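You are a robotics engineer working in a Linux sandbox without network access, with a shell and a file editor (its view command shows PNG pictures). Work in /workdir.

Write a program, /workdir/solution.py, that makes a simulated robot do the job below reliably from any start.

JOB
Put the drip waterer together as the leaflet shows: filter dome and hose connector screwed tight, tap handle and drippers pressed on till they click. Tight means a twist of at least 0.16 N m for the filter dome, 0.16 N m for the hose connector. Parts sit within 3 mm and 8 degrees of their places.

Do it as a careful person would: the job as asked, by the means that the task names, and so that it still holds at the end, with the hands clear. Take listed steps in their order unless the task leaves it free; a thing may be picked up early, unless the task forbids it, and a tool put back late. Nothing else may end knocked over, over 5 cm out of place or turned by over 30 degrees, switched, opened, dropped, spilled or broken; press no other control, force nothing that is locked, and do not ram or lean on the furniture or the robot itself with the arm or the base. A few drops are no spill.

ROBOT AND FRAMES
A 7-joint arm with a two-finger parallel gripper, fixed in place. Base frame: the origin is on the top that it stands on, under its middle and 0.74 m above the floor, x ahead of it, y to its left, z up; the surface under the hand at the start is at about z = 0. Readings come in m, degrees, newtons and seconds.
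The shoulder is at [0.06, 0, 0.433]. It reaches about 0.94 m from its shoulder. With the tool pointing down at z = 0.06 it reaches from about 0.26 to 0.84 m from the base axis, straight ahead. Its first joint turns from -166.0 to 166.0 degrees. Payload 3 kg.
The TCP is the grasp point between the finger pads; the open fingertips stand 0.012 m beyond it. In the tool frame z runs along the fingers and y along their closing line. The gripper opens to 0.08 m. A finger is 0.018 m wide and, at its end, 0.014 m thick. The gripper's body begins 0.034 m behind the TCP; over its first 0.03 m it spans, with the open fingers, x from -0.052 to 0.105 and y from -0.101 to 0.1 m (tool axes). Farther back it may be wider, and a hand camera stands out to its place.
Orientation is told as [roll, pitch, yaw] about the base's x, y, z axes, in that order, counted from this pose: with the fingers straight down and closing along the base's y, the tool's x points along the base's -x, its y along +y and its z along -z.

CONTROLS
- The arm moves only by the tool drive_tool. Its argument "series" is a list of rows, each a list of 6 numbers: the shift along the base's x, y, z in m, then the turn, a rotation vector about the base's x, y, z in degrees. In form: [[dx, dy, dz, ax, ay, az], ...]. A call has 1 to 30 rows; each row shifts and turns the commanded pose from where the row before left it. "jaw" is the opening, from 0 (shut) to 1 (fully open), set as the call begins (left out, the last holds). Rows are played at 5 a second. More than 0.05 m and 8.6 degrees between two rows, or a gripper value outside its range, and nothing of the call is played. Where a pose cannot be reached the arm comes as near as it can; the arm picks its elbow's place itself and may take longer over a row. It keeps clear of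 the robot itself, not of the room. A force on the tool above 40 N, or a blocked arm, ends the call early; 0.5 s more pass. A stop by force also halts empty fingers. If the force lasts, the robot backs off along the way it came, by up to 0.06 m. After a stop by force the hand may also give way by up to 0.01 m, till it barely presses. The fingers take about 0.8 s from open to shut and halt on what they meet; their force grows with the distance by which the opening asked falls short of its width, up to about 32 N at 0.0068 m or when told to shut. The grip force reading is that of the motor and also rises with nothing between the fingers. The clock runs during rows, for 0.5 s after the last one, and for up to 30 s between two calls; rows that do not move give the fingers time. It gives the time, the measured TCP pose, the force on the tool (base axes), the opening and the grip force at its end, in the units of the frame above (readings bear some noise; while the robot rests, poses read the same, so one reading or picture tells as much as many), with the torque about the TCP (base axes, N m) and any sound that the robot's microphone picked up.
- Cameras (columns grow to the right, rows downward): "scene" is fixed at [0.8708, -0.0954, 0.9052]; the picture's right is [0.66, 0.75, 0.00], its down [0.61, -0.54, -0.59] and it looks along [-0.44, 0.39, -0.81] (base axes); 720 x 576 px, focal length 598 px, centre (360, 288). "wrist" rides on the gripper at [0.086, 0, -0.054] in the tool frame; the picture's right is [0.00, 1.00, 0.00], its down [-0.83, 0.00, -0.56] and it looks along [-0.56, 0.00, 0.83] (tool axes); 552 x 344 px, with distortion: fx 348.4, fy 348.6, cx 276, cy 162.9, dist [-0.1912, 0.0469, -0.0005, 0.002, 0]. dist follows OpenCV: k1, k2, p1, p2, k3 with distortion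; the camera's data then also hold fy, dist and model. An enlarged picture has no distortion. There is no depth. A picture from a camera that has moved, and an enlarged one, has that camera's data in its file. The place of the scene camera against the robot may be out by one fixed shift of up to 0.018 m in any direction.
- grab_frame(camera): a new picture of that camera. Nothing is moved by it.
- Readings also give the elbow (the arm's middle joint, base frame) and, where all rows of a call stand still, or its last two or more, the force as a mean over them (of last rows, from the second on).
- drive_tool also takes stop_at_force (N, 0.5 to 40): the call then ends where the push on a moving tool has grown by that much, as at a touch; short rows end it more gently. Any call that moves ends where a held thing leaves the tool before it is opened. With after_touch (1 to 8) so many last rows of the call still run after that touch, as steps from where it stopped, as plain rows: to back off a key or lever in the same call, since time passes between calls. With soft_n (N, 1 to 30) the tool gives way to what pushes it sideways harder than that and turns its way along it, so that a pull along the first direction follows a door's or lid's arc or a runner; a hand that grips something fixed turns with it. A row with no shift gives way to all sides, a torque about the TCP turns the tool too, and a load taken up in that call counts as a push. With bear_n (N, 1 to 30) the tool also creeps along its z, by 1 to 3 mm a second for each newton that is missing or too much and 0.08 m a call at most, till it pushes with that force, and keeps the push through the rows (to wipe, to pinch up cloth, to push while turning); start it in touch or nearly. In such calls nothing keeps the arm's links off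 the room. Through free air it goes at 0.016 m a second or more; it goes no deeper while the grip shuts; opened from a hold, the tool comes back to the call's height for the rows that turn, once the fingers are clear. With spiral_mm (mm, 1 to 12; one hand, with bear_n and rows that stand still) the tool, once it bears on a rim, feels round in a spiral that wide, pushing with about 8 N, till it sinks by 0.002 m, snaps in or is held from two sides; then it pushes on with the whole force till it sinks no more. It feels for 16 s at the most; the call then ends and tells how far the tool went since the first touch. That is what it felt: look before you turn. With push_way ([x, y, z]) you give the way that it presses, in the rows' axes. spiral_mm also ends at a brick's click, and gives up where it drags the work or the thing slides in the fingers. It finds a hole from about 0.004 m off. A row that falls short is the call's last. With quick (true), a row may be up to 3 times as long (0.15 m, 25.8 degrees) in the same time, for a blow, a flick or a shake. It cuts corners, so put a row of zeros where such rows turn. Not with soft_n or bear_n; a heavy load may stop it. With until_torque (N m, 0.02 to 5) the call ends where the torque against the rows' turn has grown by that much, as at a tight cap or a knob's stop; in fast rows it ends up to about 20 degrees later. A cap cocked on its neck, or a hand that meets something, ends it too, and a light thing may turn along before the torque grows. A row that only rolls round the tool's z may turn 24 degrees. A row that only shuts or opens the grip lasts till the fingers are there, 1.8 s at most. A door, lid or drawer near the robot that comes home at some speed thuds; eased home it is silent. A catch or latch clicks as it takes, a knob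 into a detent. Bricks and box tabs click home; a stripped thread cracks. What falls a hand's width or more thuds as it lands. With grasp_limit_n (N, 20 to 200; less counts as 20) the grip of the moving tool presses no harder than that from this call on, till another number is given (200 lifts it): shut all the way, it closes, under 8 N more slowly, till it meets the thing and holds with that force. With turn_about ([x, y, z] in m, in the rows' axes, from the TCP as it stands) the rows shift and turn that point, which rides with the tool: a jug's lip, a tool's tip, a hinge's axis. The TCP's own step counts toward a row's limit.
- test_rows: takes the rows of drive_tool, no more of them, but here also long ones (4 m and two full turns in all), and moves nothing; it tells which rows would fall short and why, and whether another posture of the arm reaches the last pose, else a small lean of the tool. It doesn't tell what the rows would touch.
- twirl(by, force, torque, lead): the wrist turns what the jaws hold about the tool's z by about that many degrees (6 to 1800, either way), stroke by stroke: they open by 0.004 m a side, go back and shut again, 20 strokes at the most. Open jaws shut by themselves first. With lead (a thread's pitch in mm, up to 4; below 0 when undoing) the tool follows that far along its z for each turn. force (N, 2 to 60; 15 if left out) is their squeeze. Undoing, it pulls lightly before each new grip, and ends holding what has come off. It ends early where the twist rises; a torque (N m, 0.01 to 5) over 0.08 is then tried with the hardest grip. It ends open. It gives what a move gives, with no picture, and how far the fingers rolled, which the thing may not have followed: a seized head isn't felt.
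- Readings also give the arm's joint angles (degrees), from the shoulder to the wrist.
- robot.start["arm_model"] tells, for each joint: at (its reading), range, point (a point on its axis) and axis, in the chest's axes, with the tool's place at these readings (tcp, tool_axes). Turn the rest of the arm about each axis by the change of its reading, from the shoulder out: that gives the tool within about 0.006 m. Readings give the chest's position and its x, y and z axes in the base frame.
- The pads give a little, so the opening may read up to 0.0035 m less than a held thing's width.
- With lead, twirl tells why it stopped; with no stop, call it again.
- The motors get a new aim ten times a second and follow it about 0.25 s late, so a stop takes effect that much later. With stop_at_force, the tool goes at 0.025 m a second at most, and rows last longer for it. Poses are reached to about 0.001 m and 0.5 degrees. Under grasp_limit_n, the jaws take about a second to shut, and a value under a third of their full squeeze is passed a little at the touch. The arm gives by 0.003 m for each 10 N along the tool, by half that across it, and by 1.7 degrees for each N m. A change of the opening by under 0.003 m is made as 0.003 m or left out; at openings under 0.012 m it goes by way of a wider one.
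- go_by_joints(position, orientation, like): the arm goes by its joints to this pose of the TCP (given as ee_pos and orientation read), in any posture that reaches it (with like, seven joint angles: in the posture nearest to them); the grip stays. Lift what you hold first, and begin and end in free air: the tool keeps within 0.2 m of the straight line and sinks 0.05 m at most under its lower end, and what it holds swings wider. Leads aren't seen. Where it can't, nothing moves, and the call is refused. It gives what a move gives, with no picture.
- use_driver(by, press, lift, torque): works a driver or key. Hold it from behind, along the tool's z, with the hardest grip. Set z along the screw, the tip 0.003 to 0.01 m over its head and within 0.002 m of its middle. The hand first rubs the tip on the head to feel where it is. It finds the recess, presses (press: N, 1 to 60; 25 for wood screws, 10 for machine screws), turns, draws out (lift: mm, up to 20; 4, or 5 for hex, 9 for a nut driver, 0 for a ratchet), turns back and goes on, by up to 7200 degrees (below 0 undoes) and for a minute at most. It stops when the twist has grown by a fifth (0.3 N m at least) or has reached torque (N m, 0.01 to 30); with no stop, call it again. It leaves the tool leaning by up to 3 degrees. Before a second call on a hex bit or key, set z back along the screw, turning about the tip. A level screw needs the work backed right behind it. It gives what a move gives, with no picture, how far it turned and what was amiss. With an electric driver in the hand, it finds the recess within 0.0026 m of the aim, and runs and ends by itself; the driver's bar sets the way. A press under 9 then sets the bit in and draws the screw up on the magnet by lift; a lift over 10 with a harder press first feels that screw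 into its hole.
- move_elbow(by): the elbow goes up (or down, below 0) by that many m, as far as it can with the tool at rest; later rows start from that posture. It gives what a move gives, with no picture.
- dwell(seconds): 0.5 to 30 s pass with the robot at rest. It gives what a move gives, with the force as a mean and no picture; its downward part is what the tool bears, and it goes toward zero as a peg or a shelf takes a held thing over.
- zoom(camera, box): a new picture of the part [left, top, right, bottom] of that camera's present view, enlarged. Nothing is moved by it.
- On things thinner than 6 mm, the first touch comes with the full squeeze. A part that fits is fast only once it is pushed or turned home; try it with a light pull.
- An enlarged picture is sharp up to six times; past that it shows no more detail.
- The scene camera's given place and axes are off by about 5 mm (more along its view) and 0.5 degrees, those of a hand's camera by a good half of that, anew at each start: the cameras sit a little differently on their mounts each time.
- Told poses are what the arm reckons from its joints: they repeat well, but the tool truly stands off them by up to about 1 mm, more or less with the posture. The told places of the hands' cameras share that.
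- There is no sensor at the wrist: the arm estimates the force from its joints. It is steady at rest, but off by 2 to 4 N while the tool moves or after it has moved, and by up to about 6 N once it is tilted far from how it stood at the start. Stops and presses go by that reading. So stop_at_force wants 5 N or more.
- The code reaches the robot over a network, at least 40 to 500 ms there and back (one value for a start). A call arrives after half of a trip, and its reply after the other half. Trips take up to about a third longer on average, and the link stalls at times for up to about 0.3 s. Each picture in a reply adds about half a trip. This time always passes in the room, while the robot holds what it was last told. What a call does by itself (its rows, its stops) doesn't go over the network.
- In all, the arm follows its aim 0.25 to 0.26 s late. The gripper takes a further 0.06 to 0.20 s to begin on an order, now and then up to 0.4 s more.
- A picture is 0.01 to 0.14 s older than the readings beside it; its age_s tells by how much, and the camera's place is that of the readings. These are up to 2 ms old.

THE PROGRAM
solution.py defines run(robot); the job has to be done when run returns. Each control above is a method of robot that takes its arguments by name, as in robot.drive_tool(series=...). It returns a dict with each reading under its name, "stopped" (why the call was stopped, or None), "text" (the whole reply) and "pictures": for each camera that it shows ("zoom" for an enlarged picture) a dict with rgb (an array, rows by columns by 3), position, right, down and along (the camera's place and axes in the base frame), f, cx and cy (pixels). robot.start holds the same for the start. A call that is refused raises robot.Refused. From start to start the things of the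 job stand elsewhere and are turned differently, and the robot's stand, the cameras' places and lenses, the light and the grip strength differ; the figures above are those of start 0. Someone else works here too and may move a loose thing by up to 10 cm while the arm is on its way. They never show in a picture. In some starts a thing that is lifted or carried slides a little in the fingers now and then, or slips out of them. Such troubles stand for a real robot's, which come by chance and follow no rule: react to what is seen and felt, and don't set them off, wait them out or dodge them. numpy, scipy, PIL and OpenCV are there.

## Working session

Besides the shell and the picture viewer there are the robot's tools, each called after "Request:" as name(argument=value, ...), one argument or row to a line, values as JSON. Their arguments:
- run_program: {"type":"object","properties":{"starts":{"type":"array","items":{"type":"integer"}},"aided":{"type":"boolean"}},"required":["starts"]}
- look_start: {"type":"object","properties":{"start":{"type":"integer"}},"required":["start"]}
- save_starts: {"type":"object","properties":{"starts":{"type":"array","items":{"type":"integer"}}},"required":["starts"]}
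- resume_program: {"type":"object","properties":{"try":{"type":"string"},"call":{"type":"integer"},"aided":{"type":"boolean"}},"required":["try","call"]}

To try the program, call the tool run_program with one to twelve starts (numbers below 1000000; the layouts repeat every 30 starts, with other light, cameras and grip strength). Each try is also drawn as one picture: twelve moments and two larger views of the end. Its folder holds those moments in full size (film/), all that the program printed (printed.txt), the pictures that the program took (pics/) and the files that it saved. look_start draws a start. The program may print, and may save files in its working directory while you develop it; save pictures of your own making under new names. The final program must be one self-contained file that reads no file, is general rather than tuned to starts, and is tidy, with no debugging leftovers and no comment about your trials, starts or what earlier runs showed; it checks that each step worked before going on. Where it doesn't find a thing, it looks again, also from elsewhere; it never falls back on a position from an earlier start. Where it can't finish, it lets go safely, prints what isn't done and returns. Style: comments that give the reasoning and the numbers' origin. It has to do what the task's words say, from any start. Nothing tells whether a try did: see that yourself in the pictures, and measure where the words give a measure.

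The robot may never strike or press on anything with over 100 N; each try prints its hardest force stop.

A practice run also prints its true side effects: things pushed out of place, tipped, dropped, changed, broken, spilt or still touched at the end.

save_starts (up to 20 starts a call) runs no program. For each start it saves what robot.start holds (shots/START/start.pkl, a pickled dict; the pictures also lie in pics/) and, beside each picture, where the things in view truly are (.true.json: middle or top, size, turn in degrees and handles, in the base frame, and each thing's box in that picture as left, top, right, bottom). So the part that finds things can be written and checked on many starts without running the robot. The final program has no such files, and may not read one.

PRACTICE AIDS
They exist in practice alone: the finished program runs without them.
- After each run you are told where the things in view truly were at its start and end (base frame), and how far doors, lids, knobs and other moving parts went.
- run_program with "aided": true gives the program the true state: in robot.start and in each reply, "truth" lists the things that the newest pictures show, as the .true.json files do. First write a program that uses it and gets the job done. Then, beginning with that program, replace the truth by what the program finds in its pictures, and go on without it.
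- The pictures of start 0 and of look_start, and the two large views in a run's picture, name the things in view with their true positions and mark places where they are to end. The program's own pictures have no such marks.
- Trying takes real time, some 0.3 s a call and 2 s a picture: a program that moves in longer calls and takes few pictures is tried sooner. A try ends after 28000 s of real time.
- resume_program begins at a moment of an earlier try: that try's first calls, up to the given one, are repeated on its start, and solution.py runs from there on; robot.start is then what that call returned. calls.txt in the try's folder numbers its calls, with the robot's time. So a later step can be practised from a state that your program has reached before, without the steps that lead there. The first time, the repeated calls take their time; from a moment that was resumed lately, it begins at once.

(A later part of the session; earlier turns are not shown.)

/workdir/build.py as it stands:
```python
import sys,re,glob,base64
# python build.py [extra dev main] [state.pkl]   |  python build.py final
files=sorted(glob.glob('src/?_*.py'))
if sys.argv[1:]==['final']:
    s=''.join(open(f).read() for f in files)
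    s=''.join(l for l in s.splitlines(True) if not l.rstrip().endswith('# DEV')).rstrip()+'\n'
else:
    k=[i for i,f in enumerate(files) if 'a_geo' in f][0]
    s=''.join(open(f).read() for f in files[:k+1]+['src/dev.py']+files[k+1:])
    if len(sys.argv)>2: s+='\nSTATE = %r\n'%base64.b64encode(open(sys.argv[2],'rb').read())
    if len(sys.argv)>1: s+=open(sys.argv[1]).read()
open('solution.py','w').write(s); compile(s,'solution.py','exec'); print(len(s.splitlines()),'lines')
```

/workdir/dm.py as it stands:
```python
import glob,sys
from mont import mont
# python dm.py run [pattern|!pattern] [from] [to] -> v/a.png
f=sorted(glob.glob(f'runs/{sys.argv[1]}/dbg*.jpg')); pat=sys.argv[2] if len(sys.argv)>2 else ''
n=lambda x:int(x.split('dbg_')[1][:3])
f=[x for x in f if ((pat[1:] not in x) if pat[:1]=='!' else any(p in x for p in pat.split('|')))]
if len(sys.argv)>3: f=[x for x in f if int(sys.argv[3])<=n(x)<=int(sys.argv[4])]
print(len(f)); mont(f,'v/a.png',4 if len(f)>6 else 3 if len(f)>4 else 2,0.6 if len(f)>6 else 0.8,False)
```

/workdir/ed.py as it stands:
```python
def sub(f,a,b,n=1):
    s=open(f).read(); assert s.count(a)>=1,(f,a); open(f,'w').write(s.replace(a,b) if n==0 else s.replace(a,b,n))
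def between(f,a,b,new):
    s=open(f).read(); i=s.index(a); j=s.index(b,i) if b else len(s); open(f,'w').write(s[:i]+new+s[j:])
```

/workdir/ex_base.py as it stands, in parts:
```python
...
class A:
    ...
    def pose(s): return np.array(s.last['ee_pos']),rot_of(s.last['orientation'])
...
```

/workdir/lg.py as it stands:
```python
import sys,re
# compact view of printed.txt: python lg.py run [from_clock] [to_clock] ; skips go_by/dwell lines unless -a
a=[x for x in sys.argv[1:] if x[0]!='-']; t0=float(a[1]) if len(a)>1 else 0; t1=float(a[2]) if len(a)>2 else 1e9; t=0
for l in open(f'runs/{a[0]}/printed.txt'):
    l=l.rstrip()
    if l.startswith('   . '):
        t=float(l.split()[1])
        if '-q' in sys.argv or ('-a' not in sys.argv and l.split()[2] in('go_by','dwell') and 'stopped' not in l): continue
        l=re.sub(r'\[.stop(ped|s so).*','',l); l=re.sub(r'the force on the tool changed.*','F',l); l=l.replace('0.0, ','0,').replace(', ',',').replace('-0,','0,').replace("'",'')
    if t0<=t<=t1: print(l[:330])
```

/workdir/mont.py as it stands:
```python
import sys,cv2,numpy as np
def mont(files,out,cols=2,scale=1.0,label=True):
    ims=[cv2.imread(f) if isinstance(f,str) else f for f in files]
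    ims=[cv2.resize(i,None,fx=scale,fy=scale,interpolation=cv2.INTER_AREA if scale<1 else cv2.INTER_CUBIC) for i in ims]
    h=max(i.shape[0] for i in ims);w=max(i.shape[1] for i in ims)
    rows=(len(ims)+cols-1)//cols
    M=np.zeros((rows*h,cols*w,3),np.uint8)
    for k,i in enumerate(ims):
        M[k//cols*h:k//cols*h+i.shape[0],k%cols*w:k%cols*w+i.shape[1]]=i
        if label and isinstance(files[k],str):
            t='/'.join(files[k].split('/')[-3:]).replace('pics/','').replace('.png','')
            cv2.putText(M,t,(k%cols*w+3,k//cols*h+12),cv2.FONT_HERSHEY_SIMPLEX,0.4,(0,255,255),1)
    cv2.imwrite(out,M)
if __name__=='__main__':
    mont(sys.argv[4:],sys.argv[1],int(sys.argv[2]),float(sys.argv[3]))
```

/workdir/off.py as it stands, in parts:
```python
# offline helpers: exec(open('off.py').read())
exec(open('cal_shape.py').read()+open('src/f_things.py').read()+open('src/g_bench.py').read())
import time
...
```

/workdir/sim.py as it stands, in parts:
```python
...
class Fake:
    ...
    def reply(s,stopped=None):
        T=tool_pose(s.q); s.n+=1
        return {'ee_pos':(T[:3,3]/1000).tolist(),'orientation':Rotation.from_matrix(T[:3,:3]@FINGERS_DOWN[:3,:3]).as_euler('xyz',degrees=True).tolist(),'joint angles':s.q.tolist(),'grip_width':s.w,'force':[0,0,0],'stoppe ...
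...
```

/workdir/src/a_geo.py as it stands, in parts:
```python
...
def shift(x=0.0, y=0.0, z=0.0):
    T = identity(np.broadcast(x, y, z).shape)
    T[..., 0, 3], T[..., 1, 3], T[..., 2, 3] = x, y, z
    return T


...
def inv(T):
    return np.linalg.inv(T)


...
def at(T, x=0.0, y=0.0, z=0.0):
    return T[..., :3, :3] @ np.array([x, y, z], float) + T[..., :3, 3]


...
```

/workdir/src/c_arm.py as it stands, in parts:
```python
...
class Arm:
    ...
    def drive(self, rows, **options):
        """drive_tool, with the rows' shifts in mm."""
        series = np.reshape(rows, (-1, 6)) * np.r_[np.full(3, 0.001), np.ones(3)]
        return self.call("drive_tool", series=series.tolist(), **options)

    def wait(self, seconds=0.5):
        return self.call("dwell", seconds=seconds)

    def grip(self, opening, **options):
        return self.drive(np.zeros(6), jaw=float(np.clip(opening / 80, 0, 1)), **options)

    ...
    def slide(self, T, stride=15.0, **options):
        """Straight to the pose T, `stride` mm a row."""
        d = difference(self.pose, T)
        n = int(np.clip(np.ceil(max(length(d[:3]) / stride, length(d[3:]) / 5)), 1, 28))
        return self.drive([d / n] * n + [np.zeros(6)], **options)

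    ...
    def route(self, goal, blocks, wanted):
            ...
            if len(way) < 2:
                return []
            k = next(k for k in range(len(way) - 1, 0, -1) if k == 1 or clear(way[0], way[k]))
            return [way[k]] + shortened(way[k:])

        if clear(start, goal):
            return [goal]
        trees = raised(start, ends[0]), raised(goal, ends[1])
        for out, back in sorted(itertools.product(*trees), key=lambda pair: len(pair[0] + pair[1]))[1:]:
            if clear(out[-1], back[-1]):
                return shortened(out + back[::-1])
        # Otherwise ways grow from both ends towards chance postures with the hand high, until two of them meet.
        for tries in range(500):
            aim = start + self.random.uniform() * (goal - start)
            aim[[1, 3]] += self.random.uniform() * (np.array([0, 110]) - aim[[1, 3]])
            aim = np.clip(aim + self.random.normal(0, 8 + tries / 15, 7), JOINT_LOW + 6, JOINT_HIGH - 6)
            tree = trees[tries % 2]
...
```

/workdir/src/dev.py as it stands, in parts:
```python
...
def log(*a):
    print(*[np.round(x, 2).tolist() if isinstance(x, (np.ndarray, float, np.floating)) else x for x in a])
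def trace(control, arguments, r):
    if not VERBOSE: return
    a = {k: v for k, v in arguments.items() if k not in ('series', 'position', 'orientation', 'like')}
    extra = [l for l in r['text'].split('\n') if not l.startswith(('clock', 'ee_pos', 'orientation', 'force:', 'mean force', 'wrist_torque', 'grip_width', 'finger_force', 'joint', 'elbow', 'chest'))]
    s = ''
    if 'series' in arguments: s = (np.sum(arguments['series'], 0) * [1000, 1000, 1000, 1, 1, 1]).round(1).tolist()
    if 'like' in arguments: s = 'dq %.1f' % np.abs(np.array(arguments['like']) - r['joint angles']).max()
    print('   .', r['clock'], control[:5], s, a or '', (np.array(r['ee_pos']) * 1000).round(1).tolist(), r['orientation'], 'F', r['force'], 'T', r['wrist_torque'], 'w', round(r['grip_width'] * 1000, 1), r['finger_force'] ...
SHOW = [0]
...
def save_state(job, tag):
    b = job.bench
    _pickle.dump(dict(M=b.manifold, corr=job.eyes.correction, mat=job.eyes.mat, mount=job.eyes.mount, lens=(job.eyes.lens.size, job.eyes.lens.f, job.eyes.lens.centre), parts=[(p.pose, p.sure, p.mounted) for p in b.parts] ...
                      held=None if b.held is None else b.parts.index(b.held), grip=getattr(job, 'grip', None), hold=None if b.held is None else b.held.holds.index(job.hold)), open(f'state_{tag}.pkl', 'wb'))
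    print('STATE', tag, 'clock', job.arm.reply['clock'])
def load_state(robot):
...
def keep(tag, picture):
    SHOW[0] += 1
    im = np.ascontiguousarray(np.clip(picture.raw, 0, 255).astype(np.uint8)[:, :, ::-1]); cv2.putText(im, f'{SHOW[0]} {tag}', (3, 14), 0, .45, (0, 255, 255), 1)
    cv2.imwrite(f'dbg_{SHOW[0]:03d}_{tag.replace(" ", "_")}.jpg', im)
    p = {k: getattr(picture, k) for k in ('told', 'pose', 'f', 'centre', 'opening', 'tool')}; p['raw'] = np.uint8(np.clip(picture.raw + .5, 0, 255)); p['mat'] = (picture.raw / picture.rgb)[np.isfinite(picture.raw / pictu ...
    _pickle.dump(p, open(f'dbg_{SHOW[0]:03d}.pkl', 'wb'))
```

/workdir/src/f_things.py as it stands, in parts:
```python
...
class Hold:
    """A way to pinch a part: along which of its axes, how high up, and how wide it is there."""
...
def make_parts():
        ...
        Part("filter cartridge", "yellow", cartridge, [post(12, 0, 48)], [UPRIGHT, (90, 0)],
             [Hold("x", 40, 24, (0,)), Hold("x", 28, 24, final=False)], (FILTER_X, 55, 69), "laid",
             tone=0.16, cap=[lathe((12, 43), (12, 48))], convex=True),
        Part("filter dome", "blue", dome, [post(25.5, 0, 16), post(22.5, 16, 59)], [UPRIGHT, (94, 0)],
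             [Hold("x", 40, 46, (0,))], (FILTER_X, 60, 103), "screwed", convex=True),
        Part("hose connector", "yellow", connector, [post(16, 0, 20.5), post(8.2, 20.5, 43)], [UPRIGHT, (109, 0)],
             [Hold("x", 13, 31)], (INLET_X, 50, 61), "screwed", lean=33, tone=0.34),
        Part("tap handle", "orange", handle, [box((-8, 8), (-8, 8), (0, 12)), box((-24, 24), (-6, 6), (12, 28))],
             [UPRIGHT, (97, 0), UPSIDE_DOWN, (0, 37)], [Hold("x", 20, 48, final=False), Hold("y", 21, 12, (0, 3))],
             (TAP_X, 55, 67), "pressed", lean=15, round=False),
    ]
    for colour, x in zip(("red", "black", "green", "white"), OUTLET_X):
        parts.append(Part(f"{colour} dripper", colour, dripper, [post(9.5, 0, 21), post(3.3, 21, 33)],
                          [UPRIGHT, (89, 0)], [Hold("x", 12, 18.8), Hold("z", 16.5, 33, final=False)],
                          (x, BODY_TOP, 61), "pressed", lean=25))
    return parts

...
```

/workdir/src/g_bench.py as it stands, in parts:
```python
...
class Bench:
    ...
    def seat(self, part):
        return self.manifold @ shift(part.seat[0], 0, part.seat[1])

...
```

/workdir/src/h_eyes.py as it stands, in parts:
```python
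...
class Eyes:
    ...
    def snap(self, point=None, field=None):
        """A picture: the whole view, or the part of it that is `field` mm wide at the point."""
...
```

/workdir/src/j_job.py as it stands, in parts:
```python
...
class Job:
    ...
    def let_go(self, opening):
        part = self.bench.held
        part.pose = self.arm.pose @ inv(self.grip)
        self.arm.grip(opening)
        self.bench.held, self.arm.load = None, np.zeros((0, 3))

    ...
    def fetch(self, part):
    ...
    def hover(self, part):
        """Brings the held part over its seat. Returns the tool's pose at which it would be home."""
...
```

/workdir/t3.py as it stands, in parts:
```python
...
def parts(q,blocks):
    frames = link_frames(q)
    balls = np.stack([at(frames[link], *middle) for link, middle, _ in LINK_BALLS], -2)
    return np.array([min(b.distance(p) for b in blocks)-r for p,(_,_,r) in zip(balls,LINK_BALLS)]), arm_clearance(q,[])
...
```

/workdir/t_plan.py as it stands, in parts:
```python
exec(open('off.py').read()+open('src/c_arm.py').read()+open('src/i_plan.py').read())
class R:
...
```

```bash
cd /workdir && python lg.py 016_start0 -q | grep -v guess | cut -c1-170; python dm.py 016_start0 'held|lost|seat|down'; tail -2 runs/016_start0/calls.txt
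```

```text
located hose connector [256.29, 227.75, 21.49] tilt 107.87 heading 45.54
take hose connector x (109, 0) 3.87 0.37
recheck [0.83, 0.96, 0.79] [0.3, 0.22, -0.53, -0.4, -1.28, 0.32]
pick error [0.57, -0.38, 0.69, 0.03, 0.25, -0.03]
in hand hose connector 0.87 [-3.48, 0.6, 1.6, -0.18, 11.33, 0.43]
in hand hose connector 0.62 [1.08, -0.77, -1.07, 0.15, 0.75, -0.21]
put 7.83 110.04
located hose connector [468.92, 183.93, 21.94] tilt 107.49 heading 133.46
take hose connector x (0, 0) 27.49 3.76
recheck [0.9, 0.83, 0.77] [0.01, 0.33, -0.49, -0.52, 0.56, -0.09]
pick error [-0.17, -0.28, -0.57, -0.44, -0.1, -0.16]
in hand hose connector 0.82 [-0.44, 0.68, -0.23, -0.32, -3.35, -0.73]
in hand hose connector 0.76 [-0.35, 0.04, 0.47, -0.19, -0.17, -0.14]
put 7.06 33.1
located hose connector [484.17, 180.91, 29.82] tilt 1.33 heading 33.19
take hose connector x None 1.33 0.96
recheck [0.85, 0.85, 0.8] [-0.01, -0.29, -0.23, -0.13, 0.01, 2.15]
pick error [0.2, -0.36, -0.71, -0.37, -0.08, -0.04]
in hand hose connector 0.9 [-1.19, 0.14, 0.36, 0.43, -2.23, 0.18]
in hand hose connector 0.85 [0.59, 0.07, -0.07, 0.03, -0.16, 0.14]
seat [-0.65, 0.63, -0.06] [0.09, 0.1, 0.13] 0.97 61
STATE hover clock 616.4
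foot [-145.07, -0.02, 55.3]
STATE touch clock 621.3
10
461 621.3 s dwell
462 621.5 s zoom
```

View /workdir/v/a.png

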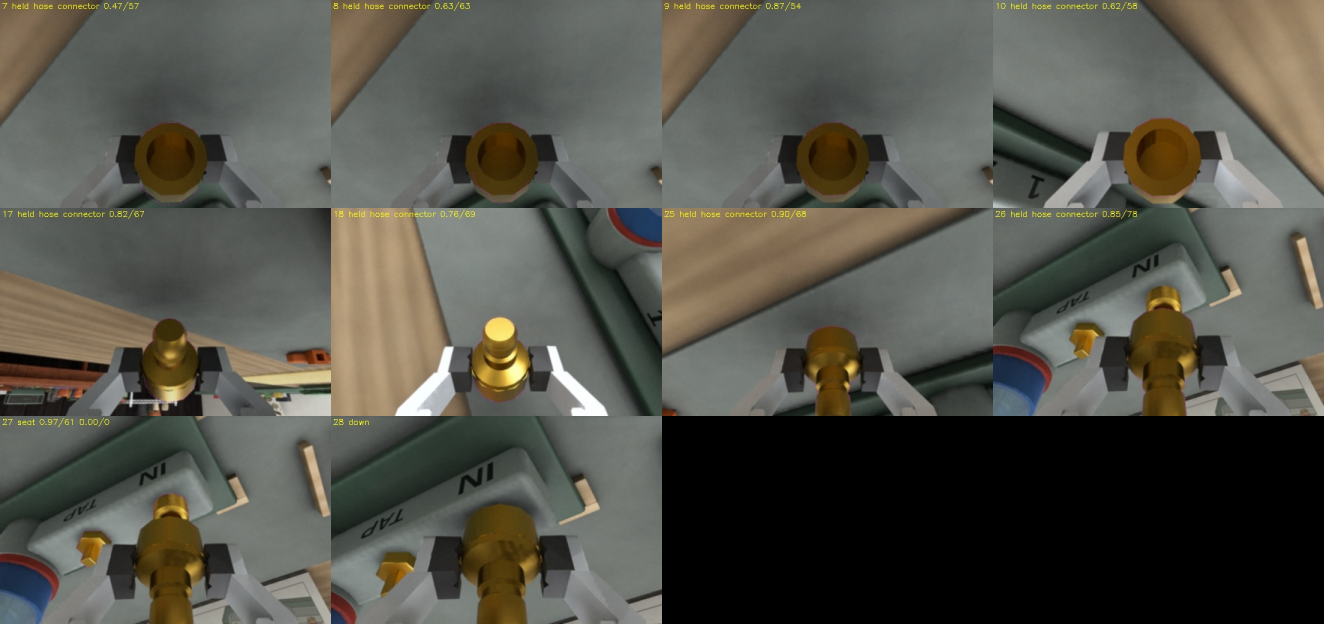

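```bash
cd /workdir && cat > m2.py <<'E'

def run(robot):
    global VERBOSE
    job=load_state(robot)
    arm,eyes,bench,planner=job.arm,job.eyes,job.bench,job.planner
    part=bench.held
    look=lambda tag,z=5:keep(tag,eyes.snap(at(bench.seat(part),z=z),120))
    VERBOSE=False
    T0=arm.pose; turned=0; hits=0
    for k in range(16):
        o=[]
        for j in range(6):
            r=arm.drive([[0,0,-5/180,0,0,-5]]*3+[np.zeros(6)],**({'bear_n':5} if k<2 else {})); turned+=15
            o.append('%.2f'%r['wrist_torque'][2]); hits+=r['wrist_torque'][2]>.3
            if 'ound' in r['text'] or 'crack' in r['text']: o.append(r['text'].split('\n')[-2:])
        log(turned,arm.pose[2,3],arm.force,*o)
        z=arm.pose[2,3]-T0[2,3] if k<2 else z-.5
        if hits>8: break
        arm.grip(40); arm.drive([[0,0,0,0,0,18]]*5); arm.slide(shift(z=z)@T0); 
        if k%3==0: look('stroke')
        arm.grip(0)
    arm.grip(40); arm.wait(); look('end'); bench.held=None; part.mounted=True; part.pose=bench.seat(part); arm.slide(shift(z=50)@arm.pose); save_state(job,'end')
E
python build.py m2.py runs/016_start0/state_touch.pkl
```

```text
1553 lines
```

Request:
resume_program(
  try="016_start0",
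  call=462,
)

```text
start 0: the program ran to its end; ended at 843 s after 170 calls; force stops 0; side effects: none; picture: runs/017_start0/film.png
truly, at the start (base frame, m): sealing ring middle [0.19, 0.37, 0.021], turned 0.0 degrees; filter cartridge middle [0.138, 0.43, 0.032], turned 65.0 degrees; filter dome middle [0.079, 0.389, 0.038], turned -7.0 degrees; hose connector middle [0.255, 0.229, 0.021], turned 42.0 degrees; tap handle middle [0.69, 0.203, 0.016], turned 43.0 degrees; red dripper middle [0.72, 0.319, 0.018], turned 126.0 degrees; black dripper middle [0.703, 0.414, 0.018], turned 0.0 degrees; green dripper middle [0.823, 0.364, 0.018], turned -11.0 degrees; white dripper middle [0.787, 0.412, 0.018], turned -9.0 degrees; waterer leaflet middle [0.44, 0.585, 0.134], turned 0.0 degrees; drip manifold middle [0.44, 0.31, 0.039], turned 0.0 degrees; watering board middle [0.44, 0.315, 0.009], turned 0.0 degrees
truly, at the end (base frame, m): sealing ring middle [0.419, 0.31, 0.056], turned -6.0 degrees; filter dome middle [0.42, 0.31, 0.088], turned -59.0 degrees; hose connector middle [0.295, 0.311, 0.072], turned -29.0 degrees; tap handle middle [0.69, 0.203, 0.016], turned 43.0 degrees; red dripper middle [0.718, 0.316, 0.018], turned -135.0 degrees; black dripper middle [0.703, 0.41, 0.018], turned -99.0 degrees; green dripper middle [0.822, 0.361, 0.018], turned -110.0 degrees; white dripper middle [0.786, 0.408, 0.018], turned -108.0 degrees; drip manifold middle [0.44, 0.31, 0.039], turned 0.0 degrees; watering board middle [0.44, 0.315, 0.009], turned 0.0 degrees; waterer leaflet middle [0.44, 0.585, 0.134], turned 0.0 degrees
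90 74.7 [-1.5, -4.0, 5.8] -0.02 -0.01 -0.05 0.01 -0.04 0.02
180 74.0 [-1.3, -2.1, 4.9] -0.05 -0.05 -0.06 -0.03 0.01 0.01
270 73.7 [0.3, -3.3, -0.2] -0.02 -0.02 0.04 -0.01 -0.04 -0.05
360 73.8 [2.0, 0.4, 0.3] -0.01 -0.06 0.00 0.00 -0.02 0.02
450 72.7 [-0.9, 1.6, 0.2] -0.01 -0.07 -0.01 -0.06 0.03 0.06
540 72.3 [0.8, -1.2, 0.8] -0.05 -0.01 -0.09 0.00 -0.07 -0.17
630 71.6 [-3.2, -1.2, 0.9] -0.11 0.00 0.01 0.04 -0.02 0.01
720 71.0 [-2.6, 3.9, -1.5] -0.08 -0.02 -0.09 -0.09 0.00 -0.12
810 70.3 [-2.0, -1.4, -0.9] -0.11 -0.05 -0.04 -0.14 -0.04 -0.07
900 70.3 [0.9, 0.5, -0.7] -0.05 -0.12 -0.08 -0.11 -0.20 -0.10
990 69.2 [0.3, -0.5, -0.2] 0.02 -0.07 -0.20 -0.14 -0.17 -0.08
1080 69.3 [0.0, 1.5, -1.2] -0.07 -0.08 -0.11 0.00 0.18 -0.04
1170 69.2 [-0.4, 0.7, -0.7] 0.16 0.37 0.15 -0.16 0.36 0.13
1260 69.2 [-0.6, 3.1, -0.9] -0.11 0.30 0.10 -0.07 0.39 0.12
1350 67.9 [0.4, 0.5, -1.1] -0.04 0.44 0.12 0.01 0.38 0.12
1440 67.8 [-0.4, 2.0, -1.4] -0.05 0.41 0.08 -0.17 0.43 0.15
STATE end clock 843.0
```

```bash
cd /workdir
cat sim1.txt; tail -1 runs/017_start0/calls.txt; python - <<'E'
from ed import *
sub('src/c_arm.py','key=lambda pair: len(pair[0] + pair[1])','key=lambda pair: len(pair[0]) ** 3 + len(pair[1]) ** 3')
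sub('src/dev.py',"'chest'))]","'chest', 'stop'))]")
sub('src/dev.py',"r['stopped'] or ''","(r['stopped'] or '')[:48]")
E
cat > m2.py <<'E'

def run(robot):
    job=load_state(robot)
    arm,eyes,bench,planner=job.arm,job.eyes,job.bench,job.planner
    foot=lambda:log('foot',at(inv(bench.manifold)@arm.pose@inv(job.grip)),arm.force, [l for l in arm.reply['text'].split('\n') if 'sound' in l or 'click' in l], [k for k in arm.reply if 'so' in k])
    for part in bench.parts[4:7]:
        look=lambda tag,z=5:keep(tag,eyes.snap(at(bench.seat(part),z=z),120))
        job.fetch(part)
        home=job.hover(part); save_state(job,'hover%d'%bench.parts.index(part))
        arm.slide(shift(z=part.rise+3)@home)
        arm.slide(shift(z=-3)@home,stride=1,stop_at_force=5); foot(); arm.wait(); look('down')
        for f in (6,10,14,18,22,26):
            arm.drive([np.zeros(6)]*8,bear_n=f,push_way=[0,0,-1]); foot()
        look('pushed')
        job.let_go(job.hold.width+8); part.mounted=True; part.pose=bench.seat(part); arm.slide(shift(z=45)@arm.pose); arm.wait(); look('after')
    save_state(job,'end'); print('x'*3000)
E
python build.py m2.py runs/017_start0/state_end.pkl
```

```text
39 ring:M0 cart:M0 dome:M0 conn:r0s57M0 hand: **the tap handle can't be reached @[149. -88.] r574 t97** red:s45M0 bla:s32M0 gre:s32M0 whi:r22s41M0 16s
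632 843.0 s drive_tool
1547 lines
```

Request:
resume_program(
  try="017_start0",
  call=632,
)

```text
start 0: the program crashed; ended at 912 s after 55 calls; force stops 0; side effects: dw lever is still touched; picture: runs/018_start0/film.png
truly, at the start (base frame, m): sealing ring middle [0.19, 0.37, 0.021], turned 0.0 degrees; filter cartridge middle [0.138, 0.43, 0.032], turned 65.0 degrees; filter dome middle [0.079, 0.389, 0.038], turned -7.0 degrees; hose connector middle [0.255, 0.229, 0.021], turned 42.0 degrees; tap handle middle [0.69, 0.203, 0.016], turned 43.0 degrees; red dripper middle [0.72, 0.319, 0.018], turned 126.0 degrees; black dripper middle [0.703, 0.414, 0.018], turned 0.0 degrees; green dripper middle [0.823, 0.364, 0.018], turned -11.0 degrees; white dripper middle [0.787, 0.412, 0.018], turned -9.0 degrees; waterer leaflet middle [0.44, 0.585, 0.134], turned 0.0 degrees; drip manifold middle [0.44, 0.31, 0.039], turned 0.0 degrees; watering board middle [0.44, 0.315, 0.009], turned 0.0 degrees
truly, at the end (base frame, m): sealing ring middle [0.419, 0.31, 0.056], turned -6.0 degrees; filter dome middle [0.42, 0.31, 0.088], turned -59.0 degrees; tap handle middle [0.532, 0.185, 0.022], turned -130.0 degrees; red dripper middle [0.718, 0.316, 0.018], turned -135.0 degrees; black dripper middle [0.703, 0.41, 0.018], turned -99.0 degrees; green dripper middle [0.822, 0.361, 0.018], turned -110.0 degrees; white dripper middle [0.786, 0.408, 0.018], turned -108.0 degrees; drip manifold middle [0.44, 0.31, 0.039], turned 0.0 degrees; watering board middle [0.44, 0.315, 0.009], turned 0.0 degrees; waterer leaflet middle [0.44, 0.585, 0.134], turned 0.0 degrees
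09.8, 185.3, 124.8] [0.1, 0.2, 0.0] F [-0.3, 2.0, -0.8] T [-0.26, 0.01, -0.09] w 80.0 0.0  
   . 897.9 dwell  {'seconds': 0.5} [509.7, 185.5, 125.1] [0.1, 0.1, 0.0] F [-0.2, 2.0, -0.9] T [-0.25, 0.02, -0.08] w 80.0 0.0  
   . 900.8 go_by dq 0.4  [520.9, 168.8, 124.8] [0.3, 0.2, 59.9] F [0.6, 1.1, -0.5] T [-0.12, 0.13, -0.09] w 80.0 0.0  
   . 901.9 dwell  {'seconds': 0.5} [520.9, 168.8, 124.9] [0.3, 0.2, 59.8] F [0.6, 1.1, -0.5] T [-0.12, 0.14, -0.09] w 80.0 0.1  
   guess tap handle 0.9 [1.0, 0.99] [532.26, 185.35, 22.24] 0.19
   guess tap handle 0.83 [0.09, 0.55] [533.09, 186.17, 23.19] 37.98
   guess tap handle 0.8 [0.39, 0.17] [533.21, 185.85, 22.6] 34.32
   guess tap handle 0.75 [0.15, 0.32] [537.44, 188.66, 22.13] 178.51
   guess tap handle 0.74 [0.46, 0.18] [540.14, 186.82, 13.69] 99.19
located tap handle [532.26, 185.35, 22.24] tilt 0.19 heading 5.11
take tap handle y None 9.87 0.79
   . 904.5 drive [0.0, 0.0, 0.0, 0.0, 0.0, 0.0] {'jaw': 0.325} [520.9, 168.8, 124.8] [0.3, 0.2, 60.2] F [0.1, 1.9, 0.2] T [-0.19, 0.09, -0.12] w 26.5 0.1  
   . 905.8 go_by dq 1.7  [528.1, 179.9, 68.9] [0.2, -9.6, 50.2] F [0.2, 1.6, -1.6] T [-0.14, -0.02, 0.11] w 26.5 0.1  
   . 906.9 dwell  {'seconds': 0.5} [528.0, 179.8, 68.8] [0.2, -9.7, 50.3] F [0.4, 1.7, -1.2] T [-0.14, -0.01, 0.1] w 26.5 0.1  
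recheck [1.0, 1.0, 1.0] [0.1, 0.19, -0.01, -0.07, -0.05, -0.01]
   . 908.9 drive [3.5, 4.7, -31.7, 0.0, -0.2, -0.2]  [531.6, 184.8, 37.0] [0.2, -10.1, 49.8] F [-2.1, 0.1, -0.7] T [-0.02, -0.25, -0.03] w 26.5 0.1  
   . 910.9 drive [0.8, 0.8, -7.8, -0.3, 0.1, 0.3] {'stop_at_force': 8} [532.4, 185.4, 29.1] [-0.2, -10.0, 50.3] F [-0.5, 0.8, 0.3] T [-0.05, -0.06, 0.02] w 26.5 0.0  
pick error [-0.03, 0.17, 0.13, 0.04, 0.29, -0.13]
   . 912.0 drive [0.0, 0.0, 0.0, 0.0, 0.0, 0.0] {'jaw': 0.0, 'grasp_limit_n': 200} [532.4, 185.4, 29.1] [-0.2, -10.0, 50.3] F [-0.5, 0.9, 0.3] T [-0.05, -0.06, 0.02] w 15.4 32.5  
Traceback (most recent call last):
  File "solution.py", line 1539, in run
    job.fetch(part)
    ~~~~~~~~~^^^^^^
  File "solution.py", line 1511, in fetch
    self.pick(part, move, pictures)
    ~~~~~~~~~^^^^^^^^^^^^^^^^^^^^^^
  File "solution.py", line 1479, in pick
    raise Trouble(f"the {part.name} was missed")
<run_path>.Trouble: the tap handle was missed
```

```bash
cd /workdir && python - <<'E'
from ed import *
sub('src/f_things.py','Hold("y", 21, 12, (0, 3))','Hold("y", 21, 12, (6,))')
E
python lg.py 018_start0 -q | grep -v guess | cut -c1-170 | head -12; python build.py m2.py runs/017_start0/state_end.pkl
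```

```text
located tap handle [690.38, 203.78, 15.86] tilt 97.11 heading -47.55
take tap handle x (0, 0) 37.11 3.99
recheck [1.0, 1.0, 0.96] [-0.41, 0.27, 0.54, 0.26, 0.12, 0.05]
pick error [-0.61, 0.42, -0.53, 0.04, 0.23, -0.03]
in hand tap handle 0.74 [1.6, -0.34, 0.63, 0.07, 2.89, -0.24]
in hand tap handle 0.96 [2.77, 0.26, -1.6, -0.23, 0.38, 0.04]
put 12.14 3.42
located tap handle [532.26, 185.35, 22.24] tilt 0.19 heading 5.11
take tap handle y None 9.87 0.79
recheck [1.0, 1.0, 1.0] [0.1, 0.19, -0.01, -0.07, -0.05, -0.01]
pick error [-0.03, 0.17, 0.13, 0.04, 0.29, -0.13]
Traceback (most recent call last):
1547 lines
```

Request:
resume_program(
  try="017_start0",
  call=632,
)

```text
start 0: the program ran to its end; ended at 1161 s after 255 calls; force stops 0; side effects: none; picture: runs/019_start0/film.png
truly, at the start (base frame, m): sealing ring middle [0.19, 0.37, 0.021], turned 0.0 degrees; filter cartridge middle [0.138, 0.43, 0.032], turned 65.0 degrees; filter dome middle [0.079, 0.389, 0.038], turned -7.0 degrees; hose connector middle [0.255, 0.229, 0.021], turned 42.0 degrees; tap handle middle [0.69, 0.203, 0.016], turned 43.0 degrees; red dripper middle [0.72, 0.319, 0.018], turned 126.0 degrees; black dripper middle [0.703, 0.414, 0.018], turned 0.0 degrees; green dripper middle [0.823, 0.364, 0.018], turned -11.0 degrees; white dripper middle [0.787, 0.412, 0.018], turned -9.0 degrees; waterer leaflet middle [0.44, 0.585, 0.134], turned 0.0 degrees; drip manifold middle [0.44, 0.31, 0.039], turned 0.0 degrees; watering board middle [0.44, 0.315, 0.009], turned 0.0 degrees
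truly, at the end (base frame, m): sealing ring middle [0.419, 0.311, 0.056], turned -6.0 degrees; filter dome middle [0.42, 0.311, 0.088], turned -58.0 degrees; hose connector middle [0.295, 0.311, 0.072], turned -29.0 degrees; tap handle middle [0.352, 0.311, 0.07], turned -179.0 degrees; red dripper middle [0.486, 0.311, 0.067], turned -95.0 degrees; black dripper middle [0.521, 0.31, 0.067], turned -4.0 degrees; green dripper middle [0.822, 0.361, 0.018], turned -110.0 degrees; white dripper middle [0.786, 0.408, 0.018], turned -108.0 degrees; drip manifold middle [0.44, 0.311, 0.039], turned 0.0 degrees; watering board middle [0.44, 0.315, 0.009], turned 0.0 degrees; waterer leaflet middle [0.44, 0.585, 0.134], turned 0.0 degrees
xxxxxxxxxxxxxxxxxxxxxxxxxxxxxxxxxxxxxxxxxxxxxxxxxxxxxxxxxxxxxxxxxxxxxxxxxxxxxxxxxxxxxxxxxxxxxxxxxxxxxxxxxxxxxxxxxxxxxxxxxxxxxxxxxxxxxxxxxxxxxxxxxxxxxxxxxxxxxxxxxxxxxxxxxxxxxxxxxxxxxxxxxxxxxxxxxxxxxxxxxxxxxxxxxxxxxxxxxxxxxxxxxxxxxxxxxxxxxxxxxxxxxxxxxxxxxxxxxxxxxxxxxxxxxxxxxxxxxxxxxxxxxxxxxxxxxxxxxxxxxxxxxxxxxxxxxxxxxxxxxxxxxxxxxxxxxxxxxxxxxxxxxxxxxxxxxxxxxxxxxxxxxxxxxxxxxxxxxxxxxxxxxxxxxxxxxxxxxxxxxxxxxxxxxxxxxxxxxxxxxxxxxxxxxxxxxxxxxxxxxxxxxxxxxxxxxxxxxxxxxxxxxxxxxxxxxxxxxxxxxxxxxxxxxxxxxxxxxxxxxxxxxxxxxxxxxxxxxxxxxxxxxxxxxxxxxxxxxxxxxxxxxxxxxxxxxxxxxxxxxxxxxxxxxxxxxxxxxxxxxxxxxxxxxxxxxxxxxxxxxxxxxxxxxxxxxxxxxxxxxxxxxxxxxxxxxxxxxxxxxxxxxxxxxxxxxxxxxxxxxxxxxxxxxxxxxxxxxxxxxxxxxxxxxxxxxxxxxxxxxxxxxxxxxxxxxxxxxxxxxxxxxxxxxxxxxxxxxxxxxxxxxxxxxxxxxxxxxxxxxxxxxxxxxxxxxxxxxxxxxxxxxxxxxxxxxxxxxxxxxxxxxxxxxxxxxxxxxxxxxxxxxxxxxxxxxxxxxxxxxxxxxxxxxxxxxxxxxxxxxxxxxxxxxxxxxxxxxxxxxxxxxxxxxxxxxxxxxxxxxxxxxxxxxxxxxxxxxxxxxxxxxxxxxxxxxxxxxxxxxxxxxxxxxxxxxxxxxxxxxxxxxxxxxxxxxxxxxxxxxxxxxxxxxxxxxxxxxxxxxxxxxxxxxxxxxxxxxxxxxxxxxxxxxxxxxxxxxxxxxxxxxxxxxxxxxxxxxxxxxxxxxxxxxxxxxxxxxxxxxxxxxxxxxxxxxxxxxxxxxxxxxxxxxxxxxxxxxxxxxxxxxxxxxxxxxxxxxxxxxxxxxxxxxxxxxxxxxxxxxxxxxxxxxxxxxxxxxxxxxxxxxxxxxxxxxxxxxxxxxxxxxxxxxxxxxxxxxxxxxxxxxxxxxxxxxxxxxxxxxxxxxxxxxxxxxxxxxxxxxxxxxxxxxxxxxxxxxxxxxxxxxxxxxxxxxxxxxxxxxxxxxxxxxxxxxxxxxxxxxxxxxxxxxxxxxxxxxxxxxxxxxxxxxxxxxxxxxxxxxxxxxxxxxxxxxxxxxxxxxxxxxxxxxxxxxxxxxxxxxxxxxxxxxxxxxxxxxxxxxxxxxxxxxxxxxxxxxxxxxxxxxxxxxxxxxxxxxxxxxxxxxxxxxxxxxxxxxxxxxxxxxxxxxxxxxxxxxxxxxxxxxxxxxxxxxxxxxxxxxxxxxxxxxxxxxxxxxxxxxxxxxxxxxxxxxxxxxxxxxxxxxxxxxxxxxxxxxxxxxxxxxxxxxxxxxxxxxxxxxxxxxxxxxxxxxxxxxxxxxxxxxxxxxxxxxxxxxxxxxxxxxxxxxxxxxxx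xxxxxxxxxxxxxxxxxxxxxxxxxxxxxxxxxxxxxxxxxxxxxxxxxxxxxxxxxxxxxxxxxxxxxxxxxxxxxxxxxxxxxxxxxxxxxxxxxxxxxxxxxxxxxxxxxxxxxxxxxxxxxxxxxxxxxxxxxxxxxxxxxxxxxxxxxxxxxxxxxxxxxxxxxxxxxxxxxxxxxxxxxxxxxxxxxxxxxxxxxxxxxxxxxxxxxxxxxxxxxxxxxxxxxxxxxxxxxxxxxxxxxxxxxxxxxxxxxxxxxxxxxxxxxxxxxxxxxxxxxxxxxxxxxxxxxxxxxxxxxxxxxxxxxxxxxxxxxxxxxxxxxxxxxxxxxxxxxxxxxxxxxxxxxxxxxxxxxxxxxxxxxxxxxxxxxxxxxxxxxxxxxxxxxxxxxxxxxxxxxxxxxxxxxxxxxxxxxxxxxxxxxxxxxxxxxxxxxxxxxxxxxxxxxxxxxxxxxxxxxxxxxxxxxxxxxxxxxxxxxxxxxxxxxxxxxxxxxxxxxxxxxxxxxxxxxxxxxxxxxxxxxxxxxxxxxxxxxxxxxxxxxxxxxxxxxxxxxxxxxxxxxxxxxxxxxxxxxxxxxxxxxxxxxxxxxxxxxxxxxxxxxxxxxxxxxxxxxxxxxxxxxxxxxxxxxxxxxxxxxxxxxxxxxxxxxxxxxxxxxxxxxxxxxxxxxxxxxxxxxxxxxxxxxxxxxxxxxxxxxxxxxxxxxxxxxxxxxxxxxxxxxxxxxxxxxxxxxxxxxxxxxxxxxxxxxxxxxxxxxxxxxxxxxxxxxxxxxxxxxxxxxxxxxxxxxxxxxxxxxxxxxxxxxxxxxxxxxxxxxxxxxxxxxxxxxxxxxxxxxxxx
```

```bash
cd /workdir && python lg.py 019_start0 -q | grep -v 'guess\|xxxx' | cut -c1-150; grep -i "sound\|click" runs/019_start0/printed.txt | cut -c1-260 | head -4; python dm.py 019_start0 'lost|seat|down|pushed|after'
```

```text
located tap handle [690.24, 203.77, 15.9] tilt 97.21 heading -47.55
take tap handle x (0, 0) 37.21 3.96
recheck [1.0, 1.0, 0.91] [-0.31, 0.16, 0.38, 0.35, 0.21, 0.04]
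pick error [0.35, 0.38, -0.9, -0.22, -0.04, 0.07]
in hand tap handle 0.73 [0.54, -0.32, 0.48, -0.27, 2.98, 0.39]
in hand tap handle 0.96 [2.2, 0.96, -0.64, -0.24, -0.18, -0.48]
put 10.91 3.97
located tap handle [531.73, 185.93, 22.3] tilt 0.21 heading 3.24
take tap handle y None 0.21 0.45
recheck [1.0, 1.0, 1.0] [0.27, 0.01, -0.16, -0.07, -0.09, 0.02]
pick error [0.4, 0.37, -0.36, 0.2, 0.14, 0.04]
in hand tap handle 0.98 [-0.17, -0.1, -0.3, 0.91, 0.01, 0.97]
in hand tap handle 0.96 [0.21, 0.51, 0.24, 0.23, -0.04, -0.04]
seat [0.36, -0.03, 0.18] [0.14, 0.04, 0.18] 1.0 40
STATE hover4 clock 919.7
foot [-87.76, 0.27, 57.71] [-0.4, 1.2, -0.8] [] ['stops so far']
foot [-87.61, 0.17, 57.41] [0.4, 1.0, 5.7] [] ['stops so far']
foot [-88.01, 0.32, 56.3] [-1.3, 0.3, 9.3] [] ['stops so far']
foot [-88.01, 0.37, 56.31] [-1.1, -0.7, 12.0] [] ['stops so far']
foot [-88.01, 0.37, 56.31] [-2.4, -1.8, 17.5] [] ['stops so far']
foot [-88.01, 0.47, 56.21] [-3.8, -3.3, 23.2] [] ['stops so far']
foot [-87.91, 0.47, 56.21] [-4.2, -3.7, 25.6] [] ['stops so far']
located red dripper [717.88, 316.56, 18.32] tilt 86.44 heading 127.46
take red dripper x (0, 0) 26.44 2.93
recheck [1.0, 1.0, 1.0] [0.53, 0.42, 0.46, -0.02, -0.29, -0.15]
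pick error [0.12, -0.33, -0.58, -0.02, -0.18, -0.13]
in hand red dripper 1.0 [0.55, 0.54, -0.18, -0.18, 0.58, 0.21]
in hand red dripper 1.0 [0.12, -0.22, 0.79, -0.03, 0.41, -0.02]
put 8.35 12.04
located red dripper [534.46, 183.46, 24.44] tilt 0.56 heading 58.51
take red dripper x None 0.56 0.79
recheck [0.98, 1.0, 1.0] [-0.11, -0.08, 0.33, -0.02, -0.06, 2.06]
pick error [-0.27, -0.6, -0.34, 0.29, 0.23, 0.03]
in hand red dripper 0.96 [0.02, 0.57, -0.22, -0.16, -1.2, -0.05]
in hand red dripper 0.91 [0.57, 0.07, 0.2, 0.01, -0.4, 0.09]
seat [-0.28, -0.71, -0.01] [0.16, 0.1, 0.19] 1.0 25
STATE hover5 clock 1012.3
foot [46.14, 0.06, 51.71] [-0.3, -0.4, -1.0] [] ['stops so far']
foot [46.13, 0.18, 51.42] [-3.2, -1.1, 6.1] [] ['stops so far']
foot [45.55, -0.15, 50.32] [-3.8, -1.2, 7.1] [] ['stops so far']
foot [45.53, -0.02, 50.22] [-6.6, -3.1, 14.6] [] ['stops so far']
foot [46.55, 0.05, 49.22] [-6.1, -3.3, 17.2] [] ['stops so far']
foot [47.19, 0.61, 47.11] [-6.4, -4.2, 21.0] [] ['stops so far']
foot [47.29, 0.61, 47.11] [-7.7, -5.2, 25.7] [] ['stops so far']
located black dripper [703.6, 410.51, 18.09] tilt 86.91 heading -0.65
take black dripper x (89, 0) 1.09 0.77
recheck [0.96, 0.91, 0.97] [0.07, 0.18, -0.13, 0.1, -0.82, 0.01]
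pick error [-0.14, 0.83, 0.59, 0.21, -0.01, -0.14]
in hand black dripper 0.86 [0.05, 0.46, -0.47, -0.2, 2.31, -0.56]
in hand black dripper 0.69 [-0.4, -0.52, 0.05, 0.15, -0.49, 0.11]
put 7.83 88.52
located black dripper [559.31, 184.99, 17.55] tilt 87.48 heading 80.76
take black dripper x (0, 0) 39.48 3.13
recheck [0.79, 0.84, 0.98] [-0.7, -0.73, 0.15, 1.29, 0.31, -0.0]
pick error [0.43, 0.29, -0.03, -0.0, -0.28, 0.08]
in hand black dripper 0.89 [0.19, -0.02, -1.0, 0.09, 2.15, -0.1]
in hand black dripper 0.88 [-0.81, -0.24, 0.66, -0.21, -1.93, 0.36]
put 8.6 16.88
located black dripper [535.0, 184.1, 24.96] tilt 0.45 heading 153.9
take black dripper x None 0.45 0.75
recheck [0.96, 0.89, 0.8] [0.08, -0.2, 0.15, 0.01, 0.1, 3.04]
pick error [0.1, 0.79, -0.29, 0.14, -0.12, -0.06]
in hand black dripper 0.92 [0.13, -0.34, -0.55, 0.03, -1.59, 0.03]
in hand black dripper 0.97 [-0.05, 0.08, 0.27, 0.01, -0.05, 0.09]
seat [0.45, -0.0, 0.01] [0.09, 0.07, 0.15] 1.0 42
STATE hover6 clock 1136.5
foot [81.4, 0.03, 52.39] [-0.4, 0.1, -0.9] [] ['stops so far']
foot [81.48, 0.27, 52.09] [0.3, -1.1, 4.8] [] ['stops so far']
foot [81.8, -0.11, 51.09] [-0.3, -4.2, 9.6] [] ['stops so far']
foot [81.9, -0.01, 51.09] [-3.8, -5.9, 14.8] [] ['stops so far']
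foot [81.94, 0.01, 50.89] [-2.9, -4.8, 16.1] [] ['stops so far']
foot [82.37, -0.11, 49.19] [-4.9, -5.7, 21.0] [] ['stops so far']
foot [82.24, -0.19, 47.49] [-6.1, -6.7, 25.6] [] ['stops so far']
STATE end clock 1160.9
12
```

View /workdir/v/a.png

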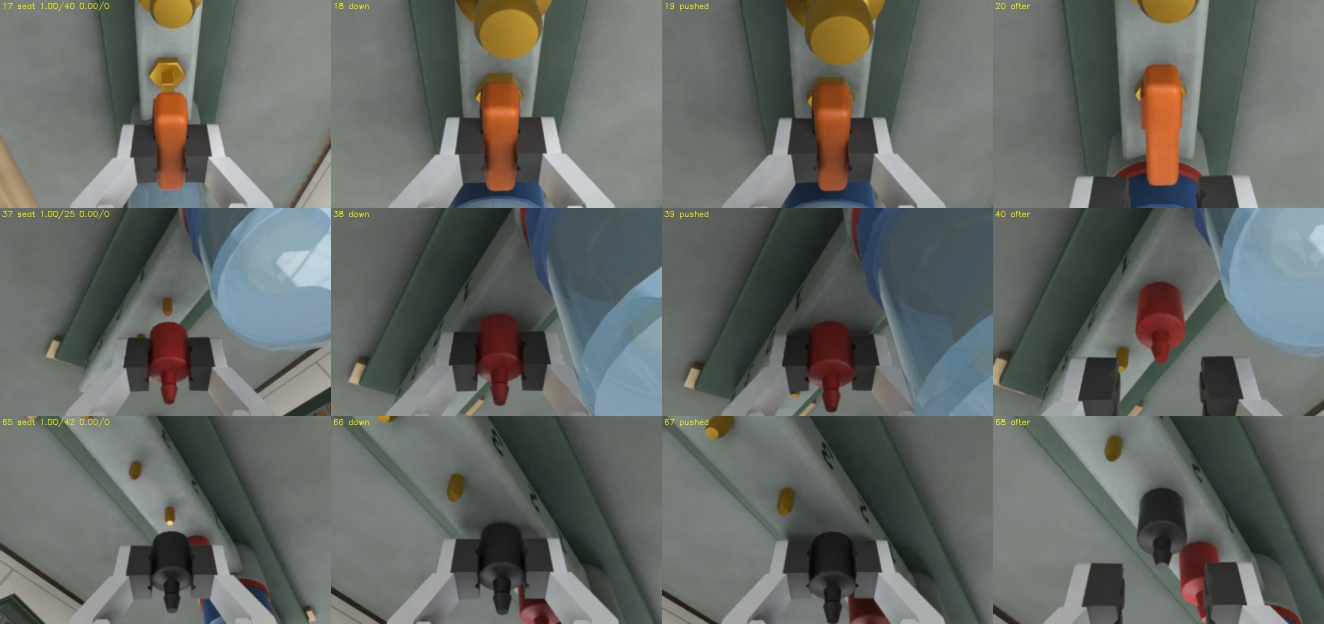

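```bash
cd /workdir && grep "\['\|\[\"" runs/019_start0/printed.txt | grep -v '^foot' | cut -c1-400 | head; python lg.py 019_start0 919 940 | grep -v foot | cut -c1-200; grep -rhi "click\|thud\|heard\|sound" runs/*/printed.txt | cut -c1-300 | head -5
```

```text
   . 930.5 drive [0.0, 0.0, 0.0, 0.0, 0.0, 0.0] {'bear_n': 10, 'push_way': [0, 0, -1]} [351.8, 310.6, 83.6] [0.9, 0.1, 1.0] F [-1.3, 0.3, 9.3] T [-0.28, 0.1, -0.08] w 11.3 32.6  ['heard: snap']
   . 1023.1 drive [0.0, 0.0, 0.0, 0.0, 0.0, 0.0] {'bear_n': 10, 'push_way': [0, 0, -1]} [487.4, 310.6, 68.5] [0.1, 1.8, 29.9] F [-3.8, -1.2, 7.1] T [-0.05, -0.1, -0.01] w 18.2 31.7  ['heard: snap']
   . 1147.3 drive [0.0, 0.0, 0.0, 0.0, 0.0, 0.0] {'bear_n': 10, 'push_way': [0, 0, -1]} [521.8, 310.2, 69.0] [-0.1, 1.5, 149.9] F [-0.3, -4.2, 9.6] T [-0.08, 0.13, -0.04] w 17.9 32.2  ['heard: snap']
in hand tap handle 0.96 [0.21, 0.51, 0.24, 0.23, -0.04, -0.04]
seat [0.36, -0.03, 0.18] [0.14, 0.04, 0.18] 1.0 40
STATE hover4 clock 919.7
   . 921.0 drive [0.1,-0.6,-12.5,0,-0.1,-0.3]  [351.3,310.6,97.2] [0.8,-0.2,0.6] F [-0.2,0.4,0.1] T [-0.08,-0.01,-0.03] w 11.3 32.5
   . 924.8 drive [0.5,-0.4,-17.9,0.3,0.3,0.3] {stop_at_force: 5} [352.1,310.5,85.0] [1.0,0.2,1.0] F [-0.4,1.2,-0.8] T [-0.18,0.03,-0.06] w 11.3 32.3 stopped in row 16: F
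   . 928.3 drive [0,0,0,0,0,0.0] {bear_n: 6,push_way: [0,0,-1]} [352.2,310.4,84.7] [1.0,0.1,1.0] F [0.4,1.0,5.7] T [-0.21,0.07,-0.05] w 11.3 32.2
   . 930.5 drive [0,0,0,0,0,0.0] {bear_n: 10,push_way: [0,0,-1]} [351.8,310.6,83.6] [0.9,0.1,1.0] F [-1.3,0.3,9.3] T [-0.28,0.1,-0.08] w 11.3 32.6  [heard: snap]
   . 932.7 drive [0,0,0,0,0,0.0] {bear_n: 14,push_way: [0,0,-1]} [351.8,310.6,83.6] [1.0,0.1,1.0] F [-1.1,-0.7,12.0] T [-0.27,0.1,-0.08] w 11.3 31.9
   . 935.0 drive [0,0,0,0,0,0.0] {bear_n: 18,push_way: [0,0,-1]} [351.8,310.6,83.6] [1.0,0.1,1.0] F [-2.4,-1.8,17.5] T [-0.25,0.1,-0.08] w 11.5 32.2
   . 937.2 drive [0,0,0,0,0,0.0] {bear_n: 22,push_way: [0,0,-1]} [351.8,310.7,83.5] [1.0,0.1,1.0] F [-3.8,-3.3,23.2] T [-0.28,0.13,-0.09] w 11.5 32.4
   . 939.4 drive [0,0,0,0,0,0.0] {bear_n: 26,push_way: [0,0,-1]} [351.9,310.7,83.5] [1.0,0.1,0.9] F [-4.2,-3.7,25.6] T [-0.27,0.18,-0.09] w 11.5 31.8
   . 930.5 drive [0.0, 0.0, 0.0, 0.0, 0.0, 0.0] {'bear_n': 10, 'push_way': [0, 0, -1]} [351.8, 310.6, 83.6] [0.9, 0.1, 1.0] F [-1.3, 0.3, 9.3] T [-0.28, 0.1, -0.08] w 11.3 32.6  ['heard: snap']
   . 1023.1 drive [0.0, 0.0, 0.0, 0.0, 0.0, 0.0] {'bear_n': 10, 'push_way': [0, 0, -1]} [487.4, 310.6, 68.5] [0.1, 1.8, 29.9] F [-3.8, -1.2, 7.1] T [-0.05, -0.1, -0.01] w 18.2 31.7  ['heard: snap']
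   . 1147.3 drive [0.0, 0.0, 0.0, 0.0, 0.0, 0.0] {'bear_n': 10, 'push_way': [0, 0, -1]} [521.8, 310.2, 69.0] [-0.1, 1.5, 149.9] F [-0.3, -4.2, 9.6] T [-0.08, 0.13, -0.04] w 17.9 32.2  ['heard: snap']
```

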